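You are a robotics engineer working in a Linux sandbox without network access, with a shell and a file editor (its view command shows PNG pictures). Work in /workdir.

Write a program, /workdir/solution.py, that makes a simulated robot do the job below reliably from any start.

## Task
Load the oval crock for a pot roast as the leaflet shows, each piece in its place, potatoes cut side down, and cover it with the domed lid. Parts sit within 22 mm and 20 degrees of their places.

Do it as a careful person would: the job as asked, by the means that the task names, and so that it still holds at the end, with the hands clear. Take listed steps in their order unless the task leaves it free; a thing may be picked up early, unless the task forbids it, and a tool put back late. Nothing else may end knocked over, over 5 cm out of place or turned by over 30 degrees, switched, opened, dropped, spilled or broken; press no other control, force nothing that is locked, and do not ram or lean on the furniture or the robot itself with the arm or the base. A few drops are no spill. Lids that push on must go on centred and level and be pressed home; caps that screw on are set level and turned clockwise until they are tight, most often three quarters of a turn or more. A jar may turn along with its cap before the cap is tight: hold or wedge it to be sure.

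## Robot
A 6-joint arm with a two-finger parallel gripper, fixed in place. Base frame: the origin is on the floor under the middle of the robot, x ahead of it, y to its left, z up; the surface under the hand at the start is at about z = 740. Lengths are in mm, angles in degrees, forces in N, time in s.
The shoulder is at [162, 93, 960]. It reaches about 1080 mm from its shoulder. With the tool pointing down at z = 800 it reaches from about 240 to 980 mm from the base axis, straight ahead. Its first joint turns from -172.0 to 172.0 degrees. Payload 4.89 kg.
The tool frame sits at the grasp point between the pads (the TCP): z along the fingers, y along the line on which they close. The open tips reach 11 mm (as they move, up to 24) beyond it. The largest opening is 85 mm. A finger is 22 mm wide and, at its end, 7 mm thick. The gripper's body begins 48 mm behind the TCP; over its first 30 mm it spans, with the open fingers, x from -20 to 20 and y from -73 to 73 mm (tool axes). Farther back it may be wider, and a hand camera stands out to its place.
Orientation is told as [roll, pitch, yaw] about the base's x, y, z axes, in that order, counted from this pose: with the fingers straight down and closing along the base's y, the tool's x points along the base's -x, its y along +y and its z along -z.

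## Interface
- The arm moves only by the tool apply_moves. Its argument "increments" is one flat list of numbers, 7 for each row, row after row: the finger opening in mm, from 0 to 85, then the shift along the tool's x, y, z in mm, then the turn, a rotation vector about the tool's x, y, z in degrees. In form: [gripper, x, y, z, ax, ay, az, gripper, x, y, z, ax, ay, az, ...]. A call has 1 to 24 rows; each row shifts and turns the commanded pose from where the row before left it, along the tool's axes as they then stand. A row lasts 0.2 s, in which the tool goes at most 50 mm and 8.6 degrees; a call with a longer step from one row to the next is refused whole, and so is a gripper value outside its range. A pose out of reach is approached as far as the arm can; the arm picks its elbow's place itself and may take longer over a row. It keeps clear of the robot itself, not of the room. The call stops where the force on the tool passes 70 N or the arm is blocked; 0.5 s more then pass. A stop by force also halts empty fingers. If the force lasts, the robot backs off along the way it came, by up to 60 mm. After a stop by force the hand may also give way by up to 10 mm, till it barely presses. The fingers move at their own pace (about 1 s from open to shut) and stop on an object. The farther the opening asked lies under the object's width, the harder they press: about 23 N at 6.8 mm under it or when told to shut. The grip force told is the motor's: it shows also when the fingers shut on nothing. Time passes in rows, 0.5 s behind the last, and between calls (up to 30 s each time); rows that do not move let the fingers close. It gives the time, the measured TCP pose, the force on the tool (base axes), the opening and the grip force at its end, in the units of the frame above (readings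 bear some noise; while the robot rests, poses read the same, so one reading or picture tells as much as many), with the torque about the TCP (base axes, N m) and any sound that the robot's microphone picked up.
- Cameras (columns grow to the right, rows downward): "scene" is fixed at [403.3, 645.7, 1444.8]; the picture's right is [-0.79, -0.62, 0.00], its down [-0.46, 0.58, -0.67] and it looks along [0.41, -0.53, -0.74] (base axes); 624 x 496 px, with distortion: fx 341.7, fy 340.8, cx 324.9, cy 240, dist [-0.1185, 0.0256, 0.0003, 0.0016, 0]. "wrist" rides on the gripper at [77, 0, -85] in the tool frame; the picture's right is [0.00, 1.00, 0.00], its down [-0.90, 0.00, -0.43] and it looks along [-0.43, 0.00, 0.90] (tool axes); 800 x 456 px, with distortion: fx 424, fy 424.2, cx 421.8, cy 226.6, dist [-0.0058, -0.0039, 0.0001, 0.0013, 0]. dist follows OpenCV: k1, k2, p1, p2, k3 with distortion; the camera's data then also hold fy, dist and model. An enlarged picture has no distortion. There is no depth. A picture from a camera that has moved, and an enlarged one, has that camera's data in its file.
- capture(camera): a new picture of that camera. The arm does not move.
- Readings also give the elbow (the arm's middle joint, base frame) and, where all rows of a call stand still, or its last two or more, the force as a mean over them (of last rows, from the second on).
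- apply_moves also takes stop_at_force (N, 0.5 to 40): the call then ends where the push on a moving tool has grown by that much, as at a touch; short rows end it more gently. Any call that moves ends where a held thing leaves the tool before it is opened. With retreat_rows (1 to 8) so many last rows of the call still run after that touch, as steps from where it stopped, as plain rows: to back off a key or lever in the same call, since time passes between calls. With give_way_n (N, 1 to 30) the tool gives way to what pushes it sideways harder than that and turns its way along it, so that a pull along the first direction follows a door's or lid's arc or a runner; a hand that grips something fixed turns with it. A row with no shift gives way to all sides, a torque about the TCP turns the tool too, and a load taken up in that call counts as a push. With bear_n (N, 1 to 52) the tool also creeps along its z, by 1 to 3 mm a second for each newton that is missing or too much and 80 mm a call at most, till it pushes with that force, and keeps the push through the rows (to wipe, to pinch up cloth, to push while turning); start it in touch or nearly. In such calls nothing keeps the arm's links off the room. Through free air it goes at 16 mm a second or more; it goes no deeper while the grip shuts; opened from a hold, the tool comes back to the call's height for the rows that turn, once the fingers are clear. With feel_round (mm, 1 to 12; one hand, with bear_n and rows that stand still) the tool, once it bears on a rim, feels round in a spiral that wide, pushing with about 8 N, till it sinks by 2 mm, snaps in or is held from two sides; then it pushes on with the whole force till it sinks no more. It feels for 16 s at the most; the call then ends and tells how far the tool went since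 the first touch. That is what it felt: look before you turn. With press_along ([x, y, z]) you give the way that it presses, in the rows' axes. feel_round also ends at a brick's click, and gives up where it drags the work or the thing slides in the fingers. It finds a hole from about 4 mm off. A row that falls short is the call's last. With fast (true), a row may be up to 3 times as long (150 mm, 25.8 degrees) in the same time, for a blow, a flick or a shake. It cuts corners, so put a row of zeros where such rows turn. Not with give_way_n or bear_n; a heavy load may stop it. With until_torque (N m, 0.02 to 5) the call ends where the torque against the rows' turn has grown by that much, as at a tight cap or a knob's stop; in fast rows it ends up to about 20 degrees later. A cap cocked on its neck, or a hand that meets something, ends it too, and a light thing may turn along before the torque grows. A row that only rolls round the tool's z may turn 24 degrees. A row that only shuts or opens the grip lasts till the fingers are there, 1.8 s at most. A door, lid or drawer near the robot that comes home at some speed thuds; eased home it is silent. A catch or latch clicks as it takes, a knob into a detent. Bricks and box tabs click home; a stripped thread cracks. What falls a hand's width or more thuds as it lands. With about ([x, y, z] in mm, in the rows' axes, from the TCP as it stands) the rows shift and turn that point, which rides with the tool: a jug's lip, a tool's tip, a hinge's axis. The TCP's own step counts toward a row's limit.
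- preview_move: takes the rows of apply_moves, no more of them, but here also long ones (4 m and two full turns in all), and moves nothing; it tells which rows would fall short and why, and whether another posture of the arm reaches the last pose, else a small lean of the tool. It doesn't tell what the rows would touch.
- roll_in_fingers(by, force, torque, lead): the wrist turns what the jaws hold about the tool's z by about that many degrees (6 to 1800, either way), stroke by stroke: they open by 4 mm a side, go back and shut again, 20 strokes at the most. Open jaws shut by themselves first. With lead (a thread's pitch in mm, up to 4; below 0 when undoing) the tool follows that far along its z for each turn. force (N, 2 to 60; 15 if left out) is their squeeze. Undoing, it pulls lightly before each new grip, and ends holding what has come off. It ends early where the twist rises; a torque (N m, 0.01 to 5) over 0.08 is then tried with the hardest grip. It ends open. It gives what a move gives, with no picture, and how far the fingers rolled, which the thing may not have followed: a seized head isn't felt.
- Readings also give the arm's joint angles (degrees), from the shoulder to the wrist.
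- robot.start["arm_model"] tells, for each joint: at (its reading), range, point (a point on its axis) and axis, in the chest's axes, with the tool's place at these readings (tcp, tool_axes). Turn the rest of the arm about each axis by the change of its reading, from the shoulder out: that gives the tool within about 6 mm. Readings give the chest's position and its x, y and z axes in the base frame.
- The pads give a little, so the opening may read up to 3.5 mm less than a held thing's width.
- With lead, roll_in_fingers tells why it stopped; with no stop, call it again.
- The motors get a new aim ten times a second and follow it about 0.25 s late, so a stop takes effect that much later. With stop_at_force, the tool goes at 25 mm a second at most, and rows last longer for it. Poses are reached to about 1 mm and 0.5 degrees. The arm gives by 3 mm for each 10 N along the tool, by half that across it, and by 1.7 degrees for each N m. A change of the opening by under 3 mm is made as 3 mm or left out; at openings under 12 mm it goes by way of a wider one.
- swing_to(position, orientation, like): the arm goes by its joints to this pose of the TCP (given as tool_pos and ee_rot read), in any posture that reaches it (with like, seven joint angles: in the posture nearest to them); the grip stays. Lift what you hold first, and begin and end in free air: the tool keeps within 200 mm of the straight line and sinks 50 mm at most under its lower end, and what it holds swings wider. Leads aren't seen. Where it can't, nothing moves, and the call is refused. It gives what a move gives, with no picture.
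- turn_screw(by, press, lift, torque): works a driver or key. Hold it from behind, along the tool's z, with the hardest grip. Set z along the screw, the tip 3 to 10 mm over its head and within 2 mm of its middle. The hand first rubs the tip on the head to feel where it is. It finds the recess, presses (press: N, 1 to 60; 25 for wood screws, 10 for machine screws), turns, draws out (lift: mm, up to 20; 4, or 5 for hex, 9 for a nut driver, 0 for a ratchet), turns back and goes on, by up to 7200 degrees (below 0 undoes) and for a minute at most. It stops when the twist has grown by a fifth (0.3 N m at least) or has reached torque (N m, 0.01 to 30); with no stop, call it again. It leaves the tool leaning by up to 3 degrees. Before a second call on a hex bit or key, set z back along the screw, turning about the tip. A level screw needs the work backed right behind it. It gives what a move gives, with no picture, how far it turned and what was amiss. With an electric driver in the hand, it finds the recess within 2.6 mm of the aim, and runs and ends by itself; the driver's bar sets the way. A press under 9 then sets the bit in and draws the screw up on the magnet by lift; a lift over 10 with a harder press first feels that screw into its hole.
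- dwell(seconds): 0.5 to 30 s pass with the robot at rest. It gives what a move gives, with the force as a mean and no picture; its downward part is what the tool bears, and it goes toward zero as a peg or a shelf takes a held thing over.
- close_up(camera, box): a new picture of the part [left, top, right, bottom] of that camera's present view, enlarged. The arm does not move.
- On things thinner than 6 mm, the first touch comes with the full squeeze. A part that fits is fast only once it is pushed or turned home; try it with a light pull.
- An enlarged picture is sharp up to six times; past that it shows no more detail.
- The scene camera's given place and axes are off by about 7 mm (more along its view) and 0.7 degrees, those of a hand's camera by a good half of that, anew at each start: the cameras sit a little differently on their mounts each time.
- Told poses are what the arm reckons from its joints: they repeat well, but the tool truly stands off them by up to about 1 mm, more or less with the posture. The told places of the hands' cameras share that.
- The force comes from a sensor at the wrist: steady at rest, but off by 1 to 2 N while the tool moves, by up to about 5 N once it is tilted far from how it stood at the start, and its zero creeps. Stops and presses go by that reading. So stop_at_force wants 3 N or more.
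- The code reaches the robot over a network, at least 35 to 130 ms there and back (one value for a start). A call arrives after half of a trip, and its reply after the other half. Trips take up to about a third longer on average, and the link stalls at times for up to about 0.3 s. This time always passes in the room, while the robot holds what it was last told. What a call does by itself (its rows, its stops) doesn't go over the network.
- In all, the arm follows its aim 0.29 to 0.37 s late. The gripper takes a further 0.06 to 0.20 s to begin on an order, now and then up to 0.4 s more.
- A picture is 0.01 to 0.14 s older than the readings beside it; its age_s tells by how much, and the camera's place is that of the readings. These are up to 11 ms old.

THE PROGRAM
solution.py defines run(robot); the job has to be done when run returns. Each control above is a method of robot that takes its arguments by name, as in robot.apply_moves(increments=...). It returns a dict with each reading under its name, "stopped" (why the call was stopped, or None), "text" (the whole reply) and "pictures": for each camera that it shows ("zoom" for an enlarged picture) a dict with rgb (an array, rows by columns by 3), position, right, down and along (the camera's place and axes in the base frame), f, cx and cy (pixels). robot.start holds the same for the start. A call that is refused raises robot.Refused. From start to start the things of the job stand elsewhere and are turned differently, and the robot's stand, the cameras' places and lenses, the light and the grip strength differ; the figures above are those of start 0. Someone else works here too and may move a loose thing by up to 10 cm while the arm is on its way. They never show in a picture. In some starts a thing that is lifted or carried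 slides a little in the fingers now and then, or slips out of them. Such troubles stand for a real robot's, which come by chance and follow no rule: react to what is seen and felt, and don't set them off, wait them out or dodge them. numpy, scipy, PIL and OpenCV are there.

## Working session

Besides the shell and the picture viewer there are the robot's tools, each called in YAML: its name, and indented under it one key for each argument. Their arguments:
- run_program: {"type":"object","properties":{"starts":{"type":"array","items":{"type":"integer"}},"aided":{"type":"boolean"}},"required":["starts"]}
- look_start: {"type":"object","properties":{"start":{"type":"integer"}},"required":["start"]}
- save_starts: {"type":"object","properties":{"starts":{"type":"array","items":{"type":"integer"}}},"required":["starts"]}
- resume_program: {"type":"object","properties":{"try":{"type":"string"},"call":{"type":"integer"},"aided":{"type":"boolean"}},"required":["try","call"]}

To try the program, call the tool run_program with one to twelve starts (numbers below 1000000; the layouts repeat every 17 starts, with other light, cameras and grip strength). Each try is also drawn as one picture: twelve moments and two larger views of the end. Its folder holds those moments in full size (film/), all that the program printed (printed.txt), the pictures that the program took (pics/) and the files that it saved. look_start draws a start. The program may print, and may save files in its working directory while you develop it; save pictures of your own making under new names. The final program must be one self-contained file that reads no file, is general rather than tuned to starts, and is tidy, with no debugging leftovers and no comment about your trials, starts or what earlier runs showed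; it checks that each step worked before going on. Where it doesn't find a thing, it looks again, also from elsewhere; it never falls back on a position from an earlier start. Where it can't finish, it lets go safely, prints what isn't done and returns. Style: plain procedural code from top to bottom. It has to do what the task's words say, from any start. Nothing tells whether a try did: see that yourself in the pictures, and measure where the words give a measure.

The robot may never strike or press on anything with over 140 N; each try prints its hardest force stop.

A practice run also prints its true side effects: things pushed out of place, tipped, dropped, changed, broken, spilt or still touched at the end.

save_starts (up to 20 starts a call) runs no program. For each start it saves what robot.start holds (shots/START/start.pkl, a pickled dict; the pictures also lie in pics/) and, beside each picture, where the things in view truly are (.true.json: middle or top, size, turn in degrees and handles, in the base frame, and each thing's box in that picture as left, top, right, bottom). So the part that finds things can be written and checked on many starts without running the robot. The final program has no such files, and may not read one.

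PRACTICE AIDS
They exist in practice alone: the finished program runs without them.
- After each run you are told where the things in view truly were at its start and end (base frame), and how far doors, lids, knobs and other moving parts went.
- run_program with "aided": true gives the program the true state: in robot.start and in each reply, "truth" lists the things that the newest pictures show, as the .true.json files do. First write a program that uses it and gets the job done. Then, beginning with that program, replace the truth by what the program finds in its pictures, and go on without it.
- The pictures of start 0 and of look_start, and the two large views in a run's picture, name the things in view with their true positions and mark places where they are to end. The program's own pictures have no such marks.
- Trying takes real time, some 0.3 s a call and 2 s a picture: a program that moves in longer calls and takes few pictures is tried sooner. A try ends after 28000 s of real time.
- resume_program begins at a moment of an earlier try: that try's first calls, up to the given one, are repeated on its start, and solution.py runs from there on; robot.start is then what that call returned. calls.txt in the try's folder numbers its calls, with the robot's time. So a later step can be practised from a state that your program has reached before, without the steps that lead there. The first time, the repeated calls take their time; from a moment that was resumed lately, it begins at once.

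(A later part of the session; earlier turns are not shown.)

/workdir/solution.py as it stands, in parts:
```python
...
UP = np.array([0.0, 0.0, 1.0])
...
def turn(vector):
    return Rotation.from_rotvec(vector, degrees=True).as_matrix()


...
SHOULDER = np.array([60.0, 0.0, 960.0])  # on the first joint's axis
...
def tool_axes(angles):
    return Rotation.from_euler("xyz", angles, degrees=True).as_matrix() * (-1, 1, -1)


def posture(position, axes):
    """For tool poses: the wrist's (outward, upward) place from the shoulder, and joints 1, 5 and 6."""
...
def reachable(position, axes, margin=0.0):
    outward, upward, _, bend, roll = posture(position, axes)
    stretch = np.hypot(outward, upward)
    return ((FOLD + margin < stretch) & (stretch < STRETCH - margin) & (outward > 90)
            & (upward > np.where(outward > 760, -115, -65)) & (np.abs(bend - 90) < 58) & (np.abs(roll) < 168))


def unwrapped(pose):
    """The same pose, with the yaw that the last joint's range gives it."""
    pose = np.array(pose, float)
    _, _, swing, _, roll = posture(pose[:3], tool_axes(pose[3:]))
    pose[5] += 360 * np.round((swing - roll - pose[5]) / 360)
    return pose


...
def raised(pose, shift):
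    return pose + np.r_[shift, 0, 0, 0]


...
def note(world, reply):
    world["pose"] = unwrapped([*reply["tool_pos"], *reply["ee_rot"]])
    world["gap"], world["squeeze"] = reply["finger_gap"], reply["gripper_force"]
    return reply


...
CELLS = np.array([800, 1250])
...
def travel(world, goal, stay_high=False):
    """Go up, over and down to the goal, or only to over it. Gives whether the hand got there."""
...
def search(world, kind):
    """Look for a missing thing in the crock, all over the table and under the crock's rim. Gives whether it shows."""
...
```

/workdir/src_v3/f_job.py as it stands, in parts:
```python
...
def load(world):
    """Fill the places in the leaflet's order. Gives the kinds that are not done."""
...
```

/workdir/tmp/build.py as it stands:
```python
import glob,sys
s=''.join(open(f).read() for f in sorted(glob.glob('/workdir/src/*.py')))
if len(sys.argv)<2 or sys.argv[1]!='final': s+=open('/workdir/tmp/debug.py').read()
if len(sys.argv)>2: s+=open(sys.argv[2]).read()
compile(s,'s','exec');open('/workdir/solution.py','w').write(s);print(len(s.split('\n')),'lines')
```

```bash
cd /workdir && cp tmp/solution_v3.py solution.py; for s in 56 58 59 60 62 63; do echo == $s; f=$(find runs/041_start$s -name log.txt); grep -B5 -A3 "pick False\|PUT FAILED\|staging" $f | cut -c1-190; done
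```

```text
== 56
[61 155]   set_down [523.8 -62.7 768.5   0.    0.  -53. ]
[63 159]    stop: touch [523.4 -61.7 768.5] F [ 0.  -0.2  0.9]
[67 165]   inspected pic 19 onion[524.2 -63.7 754. ] y-17 t0 q1.00 err[-0.8  0.3 -0. ] ty-108.0 tt0 sz crock q0.97 err[ 0.4 -0.1  0.1] ty
[67 165] MOVE roast[297.9 -23.7 779. ] y95 t0 q0.87 -> [524.4 -63.1 791. ] cost 1.5 [ -0.   15.  -84.7] [  0.  15. 180.]  
[69 170]   aim pic 20 (array([-0.3,  1.4,  0. ]), 0) q0.91 err[-0.4  0.7 -0. ] ty-85.0 tt0 sz
[72 174]   pick False gap 85.1 F [-0.1  0.6  0.9]
[76 183]   TRAVEL FAILED [ 223.1  104.5 1004.8    0.3   44.8   88. ] [201.6 143.2 982.9   0.   50.  120. ]
[79 190]   TRAVEL FAILED [224.4 -76.2 989.7   2.   49.4 -83.9] [ 150.3 -147.6  982.9    0.    50.  -140. ]
[80 190]   FOUND roast[297.6 -23.7 779. ] y95 t0 q0.86 err[-0.4 -0.7 -0. ] ty-85.0 tt0 sz
[80 190] MOVE roast[297.6 -23.7 779. ] y95 t0 q0.86 -> [524.4 -63.1 791. ] cost 9.5 [ -0.   15.  -85.1] [  0.  15. 180.]  
[81 192]   TRAVEL FAILED [241.7 -64.5 975.6   1.   41.3 -84.5] [297.8 -26.2 830.7  -0.   15.  -85.1]
[81 192]   pick False gap 85.1 F [-0.8  0.3  1.2]
[85 202]   TRAVEL FAILED [228.1 105.4 995.6   0.4  44.   89.4] [201.3 143.1 982.9   0.   50.  120. ]
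[88 208]   TRAVEL FAILED [231.4 -68.7 987.4   2.1  49.1 -79.1] [ 150.  -147.6  982.9    0.    50.  -140. ]
[89 208]   FOUND roast[297.6 -22.8 779. ] y95 t0 q0.89 err[-0.4  0.2 -0. ] ty-85.0 tt0 sz
--
[134 307]   aim pic 33 (array([ 0.2, -0.6,  0. ]), 0) q0.99 err[ 0.2 -0.6  0.4] ty153.0 tt0 sz
[138 313]   grip potato 38.5>40.6(7.8) 35.3>40.6(20.2) [ 292.1 -494.1  773.8    0.1    0.   -79. ]
[139 314]   pick True gap 40.6 F [ 0.4 -0.1 -0.2]
[140 317]    stop: stopped in row 8: the held thing left the tool; the commanded pose is now the measured one [ 342.1 -352.6  810.4] F [ 0.5 -0.1 -0.3]
[140 317]   TRAVEL FAILED [ 342.1 -352.6  810.4   -0.1    0.1  -58. ] [444.  -62.6 799.9   0.    0.  -15.5]
[140 317]   PUT FAILED gap 35.5
[143 324]   TRAVEL FAILED [ 170.8 -386.4  998.2    0.    47.9 -161. ] [ 152.3 -386.1  982.9    0.    50.  -170. ]
[146 329]   FOUND potato[ 309.9 -442.2  761.4] y0 t0 q0.99 err[-0.1 -0.2  0.4] ty147.0 tt0 sz
[146 329] MOVE potato[ 375.9 -417.4  761.4] y3 t0 q0.99 -> [444.5 -62.7 757.5] cost 0.1 [ -0.  -0. -64.] [  0.   0. 255.]  
--
[154 355]   set_down [444.3 -63.5 770.3   0.    0.  -15.5]
[156 361]    stop: touch [443.8 -63.8 770.3] F [ 0.2 -0.2  0.9]
[160 367]   inspected pic 38 potato[442.6 -63.5 757.5] y54 t0 q0.98 err[-0.4  0.5  0.5] ty-40.0 tt0 sz crock q0.97 err[ 0.4 -0.   0.1] ty
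[160 367] MOVE potato[ 309.9 -442.2  761.4] y0 t0 q0.99 -> [466.1  23.4 757.5] cost 0.1 [ -0.   -0.  -74.9] [  0.    0.  232.5]  
[162 373]   aim pic 39 None q0.99 err[-12.1  88.8   0.4] ty132.0 tt0 sz
[162 373]   pick False gap 57.3 F [ 0.5 -0.5  0.3]
[165 380]   TRAVEL FAILED [ 137.4 -476.6  998.3   -0.2   47.9 -162.8] [ 120.1 -475.6  982.9    0.    50.  -170. ]
[168 384]   FOUND potato[ 322.1 -530.5  761.4] y5 t0 q0.98 err[0.1 0.5 0.4] ty132.0 tt0 sz
[168 384] MOVE potato[ 322.1 -530.5  761.4] y5 t0 q0.98 -> [466.1  23.4 757.5] cost 0.1 [ -0.    0.  -77.9] [  0.    0.  232.5]  
== 58
[157 397]   pick True gap 40.8 F [ 1.   0.4 -0.6]
[158 403]   set_down [965.2 309.1 773.8   0.  -15.   10.3]
[166 420]   inspected pic 31 potato[971.2 309.4 757.5] y120 t0 q0.95 err[ 1.2 -0.6  0.5] ty-118.0 tt0 sz crock q0.94 err[ 0.7 -0.1  0.1] ty
[166 420] MOVE potato[574.1  79.7 751.5] y-4 t0 q0.99 -> [943.4 393.7 757.5] cost 3.2 [ -0.  -15.   -3.5] [  0.  -15.  292.5]  
[169 430]   aim pic 32 None q0.99 err[-29.9  -5.3   0.5] ty-38.0 tt0 sz
[169 430]   pick False gap 57.2 F [ 0.  -0.2  0.4]
[175 440]   FOUND potato[603.9  85.5 751.5] y2 t0 q0.99 err[-0.1  0.5  0.5] ty-38.0 tt0 sz
[175 440] MOVE potato[603.9  85.5 751.5] y2 t0 q0.99 -> [943.4 393.7 757.5] cost 3.3 [  0.  -15.  -20.7] [  0.  -15.  292.5]  
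[177 452]   aim pic 36 (array([ 1.1, -0.8,  0. ]), 0) q0.98 err[ 1.1 -0.3  0.5] ty-38.0 tt0 sz
--
[240 612]   aim pic 44 (array([ 1.6, -0.3,  0. ]), 0) q0.99 err[ 2.  -0.5  0. ] ty134.0 tt0 sz
[243 618]   grip carrot 28.5>31.2(11.6) [660.4  89.5 767.7  -0.1 -20.   -1.3]
[244 620]   pick True gap 31.2 F [ 0.2 -0.1 -0.4]
[245 624]   set_down [960.5 357.7 775.5  -8.  -20.   -4.8]
[253 642]   inspected pic 45 carrot[964.5 354.7 756. ] y-2 t0 q1.00 err[ 1.5 -0.3  0. ] ty127.0 tt0 sz crock q0.95 err[ 0.6 -0.1  0.1] ty
[253 642] MOVE celery[1116.9  -64.3  748. ] y68 t0 q1.00 -> [788. -66. 758.] cost 22.0 [ -0.  -45.  -21.8] [  0. -45. 270.] staging 
[256 652]   aim pic 46 (array([ 1.8, -0.7,  0. ]), 0) q1.00 
[259 657]   grip celery 48.5>50.4(6.5) [1109.9  -61.7  764.4    0.3  -44.7  -21.6]
[260 658]   pick True gap 50.4 F [ 0.9  0.  -0.6]
== 59
[69 177]   aim pic 20 (array([-0.2,  2.8,  0. ]), 0) q0.73 err[0.7 3.  0. ] ty-87.0 tt0 sz
[74 186]   grip roast 64.5>66.0(5.2) 61.3>64.9(12.1) 58.1>63.9(18.7) [335.6  -5.1 783.6  -0.2  -0.1 -86. ]
[75 187]   pick True gap 63.9 F [ 0.   0.3 -6.6]
[76 191]   set_down [591.3   5.7 795.6   0.    0.  -89.2]
[78 194]    stop: touch [591.5   5.6 802.9] F [ 0.  -0.1 -6.3]
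[79 195]   PUT FAILED gap 63.9
[80 198]   set_down [335.6  -5.1 783.6  -0.2  -0.1 -86. ]
[82 202]    stop: touch [336.3  -4.9 790.1] F [-0.1  0.4 -6.1]
[89 215]   TRAVEL FAILED [ 228.8  -87.5 1003.8   -2.6   33.9 -103.3] [ 212.3 -152.4  982.9    0.    50.  -130. ]
[90 215] MOVE roast[337.4  -7.6 779. ] y94 t0 q0.78 -> [591.4   5.8 791. ] cost 8.4 [ -0.    0.  -86.1] [  0.   0. 180.]  
[91 216]   TRAVEL FAILED [ 228.9  -87.5 1003.8   -2.7   33.9 -103.3] [337.4  -7.6 828.5  -0.    0.  -86.1]
[91 216]   pick False gap 85.3 F [0.8 0.9 0.8]
[96 226]   TRAVEL FAILED [ 227.7 -101.2 1001.2   -2.2   36.4 -107.4] [ 213.5 -155.2  982.9    0.    50.  -130. ]
[97 226]   FOUND roast[337.2  -7.8 779. ] y94 t0 q0.77 err[0.2 1.2 0. ] ty-86.0 tt0 sz
[97 226] MOVE roast[337.2  -7.8 779. ] y94 t0 q0.77 -> [591.4   5.8 791. ] cost 16.4 [ -0.    0.  -86.1] [  0.   0. 180.]  
[98 229]   TRAVEL FAILED [ 227.5 -101.3 1001.2   -2.3   36.4 -107.5] [337.2  -7.8 828.5  -0.    0.  -86.1]
[98 229]   pick False gap 85.3 F [0.9 1.  0.9]
[103 239]   TRAVEL FAILED [ 227.6 -101.6 1002.1   -2.1   36.4 -107.3] [ 213.3 -155.4  982.9    0.    50.  -130. ]
[104 239]   FOUND roast[337.3  -7.7 779. ] y94 t0 q0.77 err[0.3 1.3 0. ] ty-86.0 tt0 sz
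[104 239] MOVE roast[337.3  -7.7 779. ] y94 t0 q0.77 -> [591.4   5.8 791. ] cost 24.4 [ -0.    0.  -86.1] [  0.   0. 180.]  
[105 241]   TRAVEL FAILED [ 227.7 -101.3 1002.1   -2.1   36.3 -107.3] [337.3  -7.7 828.5  -0.    0.  -86.1]
[105 241]   pick False gap 85.3 F [0.8 1.3 0.7]
[110 252]   TRAVEL FAILED [ 227.2 -100.8 1001.9   -2.2   36.5 -107.2] [ 213.4 -155.3  982.9    0.    50.  -130. ]
[111 252]   FOUND roast[337.5  -7.7 779. ] y94 t0 q0.77 err[0.5 1.3 0. ] ty-86.0 tt0 sz
[111 252] MOVE roast[337.5  -7.7 779. ] y94 t0 q0.77 -> [591.4   5.8 791. ] cost 32.4 [ -0.    0.  -85.9] [  0.   0. 180.]  
[112 254]   TRAVEL FAILED [ 227.2 -100.6 1001.9   -2.2   36.3 -107.2] [337.5  -7.7 828.5  -0.    0.  -85.9]
[112 254]   pick False gap 85.3 F [0.5 1.4 0.6]
[117 264]   TRAVEL FAILED [ 227.9 -102.9 1000.7   -2.3   36.9 -108.1] [ 213.7 -155.4  982.9    0.    50.  -130. ]
[118 264]   FOUND roast[337.3  -7.7 779. ] y94 t0 q0.78 err[0.3 1.3 0. ] ty-86.0 tt0 sz
[118 264] MOVE roast[337.3  -7.7 779. ] y94 t0 q0.78 -> [591.4   5.8 791. ] cost 40.4 [ -0.   0. -86.] [  0.   0. 180.]  
[119 267]   TRAVEL FAILED [ 227.9 -102.8 1000.8   -2.3   36.9 -108. ] [337.3  -7.7 828.5  -0.    0.  -86. ]
[119 267]   pick False gap 85.3 F [0.6 1.2 0.3]
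[124 278]   TRAVEL FAILED [ 227.9  -97.3 1001.4   -2.3   35.6 -106.2] [ 213.4 -155.3  982.9    0.    50.  -130. ]
[125 278]   FOUND roast[337.4  -8.  779. ] y94 t0 q0.77 err[0.4 1.  0. ] ty-86.0 tt0 sz
[125 278] MOVE roast[337.4  -8.  779. ] y94 t0 q0.77 -> [591.4   5.8 791. ] cost 48.4 [ -0.  -0. -86.] [  0.   0. 180.]  
[126 280]   TRAVEL FAILED [ 227.8  -97.4 1001.5   -2.3   35.5 -106.2] [337.4  -8.  828.5  -0.   -0.  -86. ]
[126 280]   pick False gap 85.3 F [0.9 0.8 0.2]
[131 290]   TRAVEL FAILED [ 227.9  -97.6 1002.1   -2.    35.6 -105.8] [ 213.5 -155.6  982.9    0.    50.  -130. ]
[132 290]   FOUND roast[337.5  -7.7 779. ] y94 t0 q0.78 err[0.5 1.3 0. ] ty-86.0 tt0 sz
[132 290] MOVE roast[337.5  -7.7 779. ] y94 t0 q0.78 -> [591.4   5.8 791. ] cost 56.4 [ -0.   0. -86.] [  0.   0. 180.]  
[133 293]   TRAVEL FAILED [ 227.8  -97.4 1002.1   -2.1   35.5 -105.7] [337.5  -7.7 828.5  -0.    0.  -86. ]
[133 293]   pick False gap 85.3 F [0.7 1.5 0.7]
[138 303]   TRAVEL FAILED [ 227.9 -100.7 1001.8   -2.3   36.4 -107.2] [ 213.6 -155.3  982.9    0.    50.  -130. ]
[139 303]   FOUND roast[337.4  -7.6 779. ] y94 t0 q0.79 err[0.4 1.4 0. ] ty-86.0 tt0 sz
[139 303] MOVE roast[337.4  -7.6 779. ] y94 t0 q0.79 -> [591.4   5.8 791. ] cost 64.4 [ -0.   0. -86.] [  0.   0. 180.]  
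[140 305]   TRAVEL FAILED [ 227.9 -100.6 1001.8   -2.4   36.3 -107.2] [337.4  -7.6 828.5  -0.    0.  -86. ]
[140 305]   pick False gap 85.3 F [0.9 0.8 0.7]
[145 316]   TRAVEL FAILED [ 227.8  -99.  1002.5   -2.1   35.9 -106.7] [ 213.5 -155.2  982.9    0.    50.  -130. ]
[146 316]   FOUND roast[337.5  -7.8 779. ] y94 t0 q0.77 err[0.5 1.2 0. ] ty-86.0 tt0 sz
[146 316] MOVE roast[337.5  -7.8 779. ] y94 t0 q0.77 -> [591.4   5.8 791. ] cost 72.4 [ -0.    0.  -86.1] [  0.   0. 180.]  
[147 318]   TRAVEL FAILED [ 228.4  -98.3 1002.4   -2.2   35.8 -106.6] [337.5  -7.8 828.5  -0.    0.  -86.1]
[147 318]   pick False gap 85.3 F [0.5 1.1 0.5]
[152 328]   TRAVEL FAILED [ 228.   -97.4 1002.4   -1.9   35.7 -105.7] [ 213.7 -155.4  982.9    0.    50.  -130. ]
[153 328]   FOUND roast[337.3  -7.8 779. ] y94 t0 q0.77 err[0.3 1.2 0. ] ty-86.0 tt0 sz
[153 328] MOVE roast[337.3  -7.8 779. ] y94 t0 q0.77 -> [591.4   5.8 791. ] cost 80.4 [ -0.   0. -86.] [  0.   0. 180.]  
[154 330]   TRAVEL FAILED [ 228.   -97.2 1002.5   -1.9   35.6 -105.7] [337.3  -7.8 828.5  -0.    0.  -86. ]
[154 330]   pick False gap 85.3 F [0.7 1.2 0.9]
[159 341]   TRAVEL FAILED [ 228.2  -96.3 1002.6   -2.3   35.3 -105.7] [ 213.4 -155.4  982.9    0.    50.  -130. ]
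[160 341]   FOUND roast[337.3  -7.7 779. ] y94 t0 q0.78 err[0.3 1.3 0. ] ty-86.0 tt0 sz
[160 341] MOVE roast[337.3  -7.7 779. ] y94 t0 q0.78 -> [591.4   5.8 791. ] cost 88.4 [ -0.   0. -86.] [  0.   0. 180.]  
[161 343]   TRAVEL FAILED [ 229.   -95.6 1002.5   -2.3   35.2 -105.6] [337.3  -7.7 828.5  -0.    0.  -86. ]
[161 343]   pick False gap 85.3 F [0.6 0.9 0.5]
[166 353]   TRAVEL FAILED [ 228.2  -99.4 1001.6   -2.2   36.1 -106.8] [ 213.5 -155.3  982.9    0.    50.  -130. ]
[167 353]   FOUND roast[337.6  -8.  779. ] y94 t0 q0.78 err[0.6 1.  0. ] ty-86.0 tt0 sz
== 60
== 62
== 63
[72 191]   aim pic 20 (array([-1.2,  1.9,  0. ]), 0) q0.77 err[-0.1  0.5 -0. ] ty-86.0 tt0 sz
[77 199]   grip roast 64.5>65.5(5.1) 61.3>64.3(10.8) 58.1>63.1(20.4) [543.9 336.5 783.9  -0.1   0.3  95.4]
[78 200]   pick True gap 63.1 F [ 0.4 -0.4 -6.8]
[79 202]    stop: stopped in row 4: the held thing left the tool; the commanded pose is now the measured one [564.6 336.9 857.9] F [-0.1 -0.5 -0.5]
[79 202]   TRAVEL FAILED [564.6 336.9 857.9  -0.1   0.2  94.9] [777.5 344.7 826.    0.    0.   89.7]
[79 202]   PUT FAILED gap 58.0
[85 214]   FOUND roast[542.4 335.  779. ] y95 t0 q0.85 err[ 1.4 -1.  -0. ] ty-85.0 tt0 sz
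[85 214] MOVE roast[542.4 335.  779. ] y95 t0 q0.85 -> [777.5 344.7 791. ] cost 0.4 [ 0.  -0.  95.2] [0. 0. 0.]  
[87 218]   aim pic 24 (array([-1.1,  1.8,  0. ]), 1) q0.75 err[ 0.3  0.8 -0. ] ty-85.0 tt0 sz
--
[141 339]   set_down [836.9 430.2 770.2   0.    0.   37.2]
[143 346]    stop: touch [837.1 430.9 770.2] F [-0.6 -0.4  0.2]
[147 355]   inspected pic 31 potato[836.9 428.4 757.5] y60 t0 q0.97 err[ 1.9 -1.6  0.5] ty-33.0 tt0 sz crock q0.91 err[ 1.6 -1.2  0.1] ty
[147 355] MOVE potato[ 555.  -141.3  761.5] y1 t0 q0.98 -> [718.1 259.1 757.5] cost 0.1 [ -0.    0.  -28.5] [  0.    0.  307.5]  
[150 364]   aim pic 32 None q0.98 err[-50.   24.7   0.5] ty-98.0 tt0 sz
[150 364]   pick False gap 57.1 F [-0.2 -1.   0.2]
[156 375]   FOUND potato[ 609.  -168.4  761.4] y-3 t0 q0.99 err[ 1.  -1.4  0.4] ty-97.0 tt0 sz
[156 375] MOVE potato[ 609.  -168.4  761.4] y-3 t0 q0.99 -> [718.1 259.1 757.5] cost 0.1 [ -0.   -0.  -32.8] [  0.    0.  307.5]  
[158 387]   aim pic 36 (array([ 0.7, -0.7,  0. ]), 0) q0.99 err[ 1.8 -2.1  0.4] ty-97.0 tt0 sz
```

```bash
cd /workdir; cmp solution.py tmp/solution_v3.py && echo v3 in place; grep -h "TRAVEL FAILED" $(find runs -name log.txt) | wc -l
```

```text
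v3 in place
336
```

```bash
cd /workdir && for f in $(find runs -name log.txt | sort); do awk -v f=$f '/TRAVEL FAILED/ && prev !~ /left the tool|DROP/ {print substr(f,6,12), $0} {prev=$0}' $f; done | grep -v "^041_start59" | cut -c1-150 | tail -50; sed -n '/MOVE roast/,+22p' $(find runs/041_start56 -name log.txt) | cut -c1-170 | head -40; python3 - <<'EOF'
import pickle
s=pickle.load(open('/workdir/shots/0/start.pkl','rb'))
print(s['arm_model'])
EOF
```

```text
027_start8/l [295 634]   TRAVEL FAILED [ 501.1  451.  1051.3    1.2   21.5   95.4] [ 574.4  576.7 1043.7    0.    20.   100. ]
027_start8/l [312 674]   TRAVEL FAILED [574.2 361.4 972.7   0.   44.2  89.4] [588.1 391.4 960.2   0.   55.   90. ]
031_start8/l [436 1063]   TRAVEL FAILED [ 149.2 -205.9 1007.7    0.5   -0.1   72.5] [ 82.4  62.  965.2   0.   55.  140. ]
037_start8/l [149 337]   TRAVEL FAILED [ 198.5 -338.3 1009.1    0.1   42.8 -150.8] [ 145.8 -326.5  982.9    0.    50.  -180. ]
037_start8/l [151 338]   TRAVEL FAILED [ 199.4 -338.5 1012.9   -0.4   42.4 -151.6] [ 344.4 -438.8 1031.4  -10.   -10.  -240. ]
037_start8/l [486 1120]   TRAVEL FAILED [594.4 122.4 865.5   1.5   4.3 -87.4] [588.7 120.  813.2   0.    5.  -88. ]
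041_start56/ [76 183]   TRAVEL FAILED [ 223.1  104.5 1004.8    0.3   44.8   88. ] [201.6 143.2 982.9   0.   50.  120. ]
041_start56/ [79 190]   TRAVEL FAILED [224.4 -76.2 989.7   2.   49.4 -83.9] [ 150.3 -147.6  982.9    0.    50.  -140. ]
041_start56/ [81 192]   TRAVEL FAILED [241.7 -64.5 975.6   1.   41.3 -84.5] [297.8 -26.2 830.7  -0.   15.  -85.1]
041_start56/ [85 202]   TRAVEL FAILED [228.1 105.4 995.6   0.4  44.   89.4] [201.3 143.1 982.9   0.   50.  120. ]
041_start56/ [88 208]   TRAVEL FAILED [231.4 -68.7 987.4   2.1  49.1 -79.1] [ 150.  -147.6  982.9    0.    50.  -140. ]
041_start56/ [143 324]   TRAVEL FAILED [ 170.8 -386.4  998.2    0.    47.9 -161. ] [ 152.3 -386.1  982.9    0.    50.  -170. ]
041_start56/ [165 380]   TRAVEL FAILED [ 137.4 -476.6  998.3   -0.2   47.9 -162.8] [ 120.1 -475.6  982.9    0.    50.  -170. ]
[67 165] MOVE roast[297.9 -23.7 779. ] y95 t0 q0.87 -> [524.4 -63.1 791. ] cost 1.5 [ -0.   15.  -84.7] [  0.  15. 180.]  
[69 170]   aim pic 20 (array([-0.3,  1.4,  0. ]), 0) q0.91 err[-0.4  0.7 -0. ] ty-85.0 tt0 sz
[72 174]   pick False gap 85.1 F [-0.1  0.6  0.9]
[76 183]   TRAVEL FAILED [ 223.1  104.5 1004.8    0.3   44.8   88. ] [201.6 143.2 982.9   0.   50.  120. ]
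[79 190]   TRAVEL FAILED [224.4 -76.2 989.7   2.   49.4 -83.9] [ 150.3 -147.6  982.9    0.    50.  -140. ]
[80 190]   FOUND roast[297.6 -23.7 779. ] y95 t0 q0.86 err[-0.4 -0.7 -0. ] ty-85.0 tt0 sz
[80 190] MOVE roast[297.6 -23.7 779. ] y95 t0 q0.86 -> [524.4 -63.1 791. ] cost 9.5 [ -0.   15.  -85.1] [  0.  15. 180.]  
[81 192]   TRAVEL FAILED [241.7 -64.5 975.6   1.   41.3 -84.5] [297.8 -26.2 830.7  -0.   15.  -85.1]
[81 192]   pick False gap 85.1 F [-0.8  0.3  1.2]
[85 202]   TRAVEL FAILED [228.1 105.4 995.6   0.4  44.   89.4] [201.3 143.1 982.9   0.   50.  120. ]
[88 208]   TRAVEL FAILED [231.4 -68.7 987.4   2.1  49.1 -79.1] [ 150.  -147.6  982.9    0.    50.  -140. ]
[89 208]   FOUND roast[297.6 -22.8 779. ] y95 t0 q0.89 err[-0.4  0.2 -0. ] ty-85.0 tt0 sz
[89 208] MOVE roast[297.6 -22.8 779. ] y95 t0 q0.89 -> [524.4 -63.1 791. ] cost 17.9 [ -0.   20.  -85.1] [  0.  20. 180.]  
[91 212]   aim pic 27 (array([-0.2,  1. ,  0. ]), 1) q0.91 err[-0.6  1.2 -0. ] ty-85.0 tt0 sz
[95 218]   grip roast 64.5>66.6(5.8) 61.3>64.3(16.1) [298.  -25.3 786.1  -0.1  19.8 -84.2]
[96 220]   pick True gap 64.6 F [-0.8  0.1 -5.4]
[97 223]   set_down [524.5 -66.7 798.1   0.   20.  -90.5]
[99 227]    stop: touch [524.2 -66.6 798.1] F [-0.5  0.1 -4.9]
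[103 234]   inspected pic 28 roast[523.7 -63.6 791. ] y89 t0 q0.88 err[-0.3  0.4  0. ] ty-92.0 tt0 sz crock q0.97 err[ 0.4 -0.2  0.1] ty
[103 234] MOVE potato[ 228.2 -604.1  751.5] y-2 t0 q1.00 -> [604.4 -63.9 757.5] cost 0.1 [  -0.    -0.  -121.8] [  0.   0. 255.]  
[105 242]   aim pic 29 (array([-0.3, -0.5,  0. ]), 0) q0.99 err[-0.1 -0.6  0.5] ty106.0 tt0 sz
[109 248]   grip potato 38.5>40.0(4.6) 35.3>40.0(16.9) [ 227.8 -605.2  763.9   -0.2   -0.2 -122. ]
[110 249]   pick True gap 40.0 F [ 0.3 -0.5 -0.5]
{'at': [-47.81, 11.76, 0.0, 84.69, 96.47, 89.99, -47.82], 'range': [[-170.0, 170.0], [-95.0, 112.0], [0.0, 0.0], [2.0, 164.0], [-66.0, 273.0], [-170.0, 170.0], [-175.0, 175.0]], 'point': [[60.0, 0.0, 0.0], [162.3, 92.7, 0.0], [162.3, 92.7, 0.0], [123.3, -59.5, 416.1], [384.9, -348.1, 372.1], [479.0, -262.8, 372.1], [546.2, -336.9, 272.2]], 'axis': [[0.0, 0.0, 1.0], [0.741, 0.6716, 0.0], [0.0, 0.0, 0.0], [0.741, 0.6716, 0.0], [-0.741, -0.6716, 0.0], [-0.6716, 0.741, -0.0005], [0.0005, -0.0003, -1.0]], 'slides': [False, False, False, False, False, False, False], 'tcp': [546.3, -337.0, 130.1], 'tool_axes': [[-1.0, -0.0002, -0.0005], [-0.0002, 1.0, -0.0003], [0.0005, -0.0003, -1.0]]}
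```

```bash
cd /workdir
python3 tmp/build.py final && cat >> solution.py <<'EOF'

def rows_for(world, poses):
    poses = np.vstack([world["pose"], poses])
    axes = tool_axes(poses[:, 3:])
    shifts = np.einsum("nij,ni->nj", axes[:-1], np.diff(poses[:, :3], axis=0))
    turns = Rotation.from_matrix(axes[:-1].transpose(0, 2, 1) @ axes[1:]).as_rotvec(degrees=True)
    return np.c_[np.full(len(shifts), world["opening"]), shifts, turns].ravel().tolist()

def run(robot):
    np.set_printoptions(precision=1, suppress=True)
    world = {"robot": robot, "opening": 85.0, "held": None, "mount": np.zeros(6), "things": [], "failed": [], "outside": np.zeros(CELLS, np.float32)}
    print(robot.start["text"][:900])
    note(world, robot.start)
    p = world["pose"]; print(p, posture(p[:3], tool_axes(p[3:])))
    for name, goal in (("up", raised(p, 40 * UP)), ("out", raised(p, (60, 0, 0))), ("down", raised(p, -40 * UP)), ("level", np.r_[p[:3], 0, 0, p[5]]), ("goal", np.array([337.4, -7.6, 828.5, 0, 0, -86.1]))):
        r = robot.preview_move(increments=rows_for(world, np.linspace(p, goal, 5)[1:]))
        print(name, {k: v for k, v in r.items() if k not in ("pictures",)})
    r = robot.apply_moves(increments=rows_for(world, np.linspace(p, raised(p, 40 * UP), 3)[1:]))
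    print(r["text"][:900], r.keys())
EOF
```

```text
1546 lines
```

resume_program:
  try: "041_start59"
  call: 89

```text
start 59: the program ran to its end; ended at 217 s after 6 calls; force stops 0; side effects: none; picture: runs/042_start59/film.png
truly, at the start (base frame, mm): oval crock middle [591.0, 5.0, 776.0], turned -89.0 degrees; tied roast middle [335.0, -8.0, 779.0], turned -87.0 degrees; domed lid middle [511.0, 391.0, 783.0], turned -91.0 degrees; onion slice middle [659.0, -308.0, 758.0], turned -100.0 degrees; onion slice middle [859.0, -384.0, 748.0], turned 100.0 degrees; onion slice middle [666.0, -545.0, 758.0], turned 94.0 degrees; potato half middle [493.0, -303.0, 761.0], turned -89.0 degrees; potato half middle [298.0, -432.0, 758.0], turned -41.0 degrees; potato half middle [390.0, -213.0, 751.0], turned -10.0 degrees; potato half middle [584.0, -304.0, 761.0], turned 155.0 degrees; potato half middle [292.0, -181.0, 751.0], turned -68.0 degrees; potato half middle [426.0, -368.0, 761.0], turned -89.0 degrees; carrot slice middle [282.0, -360.0, 750.0], turned 83.0 degrees; carrot slice middle [314.0, -580.0, 750.0], turned 27.0 degrees; carrot slice middle [739.0, -312.0, 750.0], turned -153.0 degrees; carrot slice middle [500.0, -364.0, 760.0], turned -91.0 degrees
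truly, at the end (base frame, mm): oval crock middle [591.0, 5.0, 776.0], turned -89.0 degrees; tied roast middle [337.0, -9.0, 779.0], turned -86.0 degrees; domed lid middle [511.0, 391.0, 783.0], turned -91.0 degrees; onion slice middle [591.0, 66.0, 754.0], turned -111.0 degrees; onion slice middle [592.0, 6.0, 754.0], turned 120.0 degrees; onion slice middle [593.0, -56.0, 754.0], turned 96.0 degrees; potato half middle [493.0, -303.0, 761.0], turned -89.0 degrees; potato half middle [298.0, -432.0, 758.0], turned -41.0 degrees; potato half middle [390.0, -213.0, 751.0], turned -10.0 degrees; potato half middle [584.0, -304.0, 761.0], turned 155.0 degrees; potato half middle [292.0, -181.0, 751.0], turned -68.0 degrees; potato half middle [426.0, -368.0, 761.0], turned -89.0 degrees; carrot slice middle [282.0, -360.0, 750.0], turned 83.0 degrees; carrot slice middle [314.0, -580.0, 750.0], turned 27.0 degrees; carrot slice middle [739.0, -312.0, 750.0], turned -153.0 degrees; carrot slice middle [500.0, -364.0, 760.0], turned -91.0 degrees
 -87.4, 1003.8]
ee_rot: [-2.6, 33.9, -103.3]
wrist_force: [1.0, 1.3, 0.8]
ft_torque: [-0.25, 0.14, 0.04]
finger_gap: 85.3
gripper_force: 0.2
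joint angles: [-86.3, -34.7, 0.0, 132.0, 63.9, 83.1, 14.2]
elbow: [50.9, 242.1, 1309.0]
out of reach, approached as far as the arm can: row 14 (row 14: the arm would meet the robot's body; short by 17.0 mm and 8.0 degrees)
joints allow a turn about the tool's z of: [0.0, -90.0]
chest position: [-0.1, 0.0, 960.0]
chest axes: [[1.0, -0.0001, 0.0], [0.0001, 1.0, 0.0], [0.0, 0.0, 1.0]]
[ 228.9  -87.4 1003.8   -2.6   33.9 -103.3] (np.float64(146.74725366095925), array(299.5), np.float64(-86.30399590204485), np.float64(83.13778631736528), np.float64(14.144446783108746))
up {'stopped': None, 'text': 'every row is in reach', 'every row is in reach': ''}
out {'stopped': None, 'text': 'every row is in reach', 'every row is in reach': ''}
down {'stopped': None, 'text': "would fall short: row 1, 2, 3, 4 (row 1: the arm would meet the robot's body; short by 10.0 mm and 0.0 degrees; no clear posture reaches the last pose from here; it does with the tool turned by [3.0, 12.0, 8.0] degrees about the base axes)", 'would fall short': "row 1, 2, 3, 4 (row 1: the arm would meet the robot's body; short by 10.0 mm and 0.0 degrees; no clear posture reaches the last pose from here; it does with the tool turned by [3.0, 12.0, 8.0] degrees about the base axes)"}
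level {'stopped': None, 'text': 'every row is in reach', 'every row is in reach': ''}
goal {'stopped': None, 'text': "would fall short: row 1, 2, 3, 4 (row 1: the arm would meet the robot's body; short by 55.0 mm and 10.0 degrees; another posture of the arm reaches the last pose)", 'would fall short': "row 1, 2, 3, 4 (row 1: the arm would meet the robot's body; short by 55.0 mm and 10.0 degrees; another posture of the arm reaches the last pose)"}
time: 216.4
tool_pos: [228.9, -86.9, 1044.1]
ee_rot: [-2.7, 33.8, -103.3]
wrist_force: [0.3, 0.7, 0.4]
ft_torque: [-0.15, 0.04, -0.02]
finger_gap: 85.3
gripper_force: 0.1
joint angles: [-86.2, -35.3, 0.0, 126.3, 57.8, 83.2, 14.3]
elbow: [51.1, 245.7, 1307.0]
joints allow a turn about the tool's z of: [160.0, -190.0]
chest position: [-0.1, 0.1, 960.0]
chest axes: [[1.0, 0.0, 0.0], [0.0, 1.0, 0.0], [0.0, 0.0, 1.0]] dict_keys(['stopped', 'text', 'time', 'tool_pos', 'ee_rot', 'wrist_force', 'ft_torque', 'finger_gap', 'gripper_force', 'joint angles', 'elbow', "joints allow a turn about the tool's z of", 'chest position', 'chest axes', 'pictures'])
```

```bash
cd /workdir && cp solution.py tmp/probe1.py; cp tmp/solution_v3.py solution.py
```

```text
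(no output)
```

```bash
cd /workdir && python3 tmp/build.py final && cat >> solution.py <<'EOF'

def rows_for(world, poses):
    poses = np.vstack([world["pose"], poses])
    axes = tool_axes(poses[:, 3:])
    shifts = np.einsum("nij,ni->nj", axes[:-1], np.diff(poses[:, :3], axis=0))
    turns = Rotation.from_matrix(axes[:-1].transpose(0, 2, 1) @ axes[1:]).as_rotvec(degrees=True)
    return np.c_[np.full(len(shifts), world["opening"]), shifts, turns].ravel().tolist()

def run(robot):
    import pickle
    world = {"robot": robot, "opening": 85.0, "held": None, "mount": np.zeros(6), "things": [], "failed": [], "outside": np.zeros(CELLS, np.float32)}
    note(world, robot.start)
    travel(world, unwrapped([560, 0, 1100, 0, 0, 0]))
    rng = np.random.default_rng(1); out = []
    while len(out) < 700:
        az = rng.uniform(-100, 70); z = rng.choice([rng.uniform(765, 1150), rng.uniform(765, 900)])
        ang = [rng.uniform(-15, 15), rng.uniform(-60, 60) * rng.choice([1, 1, .4]), rng.uniform(-180, 180)]
        d = turn(az * UP) @ (1, 0, 0)
        line = np.array([unwrapped([*(SHOULDER[:2] + r * d[:2]), z, *ang]) for r in np.arange(460, 110, -20)])
        ok = reachable(line[:, :3], tool_axes(line[:, 3:]))
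        n = int(np.argmin(np.r_[ok, False]))
        if n < 4: continue
        line = line[:n]
        poses = np.vstack([np.linspace(world["pose"], line[0], 7)[1:-1], line])
        try: r = robot.preview_move(increments=rows_for(world, poses))
        except robot.Refused as e: print(e); continue
        out.append((poses, r["text"]))
    pickle.dump(out, open("probe.pkl", "wb"))
    print(sum("short" in t for _, t in out))
EOF
```

```text
1546 lines
```

resume_program:
  try: "041_start56"
  call: 1

```text
start 56: the program ran to its end; ended at 49 s after 701 calls; force stops 0; side effects: none; picture: runs/043_start56/film.png
truly, at the start (base frame, mm): oval crock middle [524.0, -63.0, 776.0], turned -91.0 degrees; tied roast middle [298.0, -23.0, 779.0], turned -85.0 degrees; domed lid middle [461.0, 336.0, 783.0], turned -92.0 degrees; onion slice middle [609.0, -358.0, 758.0], turned -100.0 degrees; onion slice middle [763.0, -457.0, 748.0], turned 11.0 degrees; onion slice middle [595.0, -486.0, 758.0], turned 160.0 degrees; potato half middle [228.0, -604.0, 751.0], turned 106.0 degrees; potato half middle [314.0, -212.0, 751.0], turned -173.0 degrees; potato half middle [381.0, -492.0, 761.0], turned 138.0 degrees; potato half middle [292.0, -494.0, 761.0], turned 153.0 degrees; potato half middle [233.0, -222.0, 751.0], turned 147.0 degrees; potato half middle [376.0, -418.0, 761.0], turned -89.0 degrees; carrot slice middle [219.0, -454.0, 750.0], turned 7.0 degrees; carrot slice middle [693.0, -550.0, 750.0], turned 27.0 degrees; carrot slice middle [231.0, -397.0, 750.0], turned 14.0 degrees; carrot slice middle [450.0, -414.0, 760.0], turned -91.0 degrees
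truly, at the end (base frame, mm): oval crock middle [524.0, -63.0, 776.0], turned -91.0 degrees; tied roast middle [298.0, -23.0, 779.0], turned -85.0 degrees; domed lid middle [461.0, 336.0, 783.0], turned -92.0 degrees; onion slice middle [609.0, -358.0, 758.0], turned -100.0 degrees; onion slice middle [763.0, -457.0, 748.0], turned 11.0 degrees; onion slice middle [595.0, -486.0, 758.0], turned 160.0 degrees; potato half middle [228.0, -604.0, 751.0], turned 106.0 degrees; potato half middle [314.0, -212.0, 751.0], turned -173.0 degrees; potato half middle [381.0, -492.0, 761.0], turned 138.0 degrees; potato half middle [292.0, -494.0, 761.0], turned 153.0 degrees; potato half middle [233.0, -222.0, 751.0], turned 147.0 degrees; potato half middle [376.0, -418.0, 761.0], turned -89.0 degrees; carrot slice middle [219.0, -454.0, 750.0], turned 7.0 degrees; carrot slice middle [693.0, -550.0, 750.0], turned 27.0 degrees; carrot slice middle [231.0, -397.0, 750.0], turned 14.0 degrees; carrot slice middle [450.0, -414.0, 760.0], turned -91.0 degrees
191
```

```bash
cd /workdir && cp solution.py tmp/probe2.py; cp tmp/solution_v3.py solution.py; f=$(find runs/043* -name probe.pkl); cp $f tmp/probe.pkl; python3 - <<'EOF'
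import pickle,re,collections
D=pickle.load(open('/workdir/tmp/probe.pkl','rb'))
c=collections.Counter()
for p,t in D:
    m=re.search(r'\(row (\d+): ([^;]*);',t)
    c[(m[2],'lead' if int(m[1])<=6 else 'line') if m else t[:40]]+=1
print(c)
EOF
```

```text
Counter({'every row is in reach': 509, ("the arm would meet the robot's body", 'line'): 167, ("the arm would meet the robot's body", 'lead'): 24})
```

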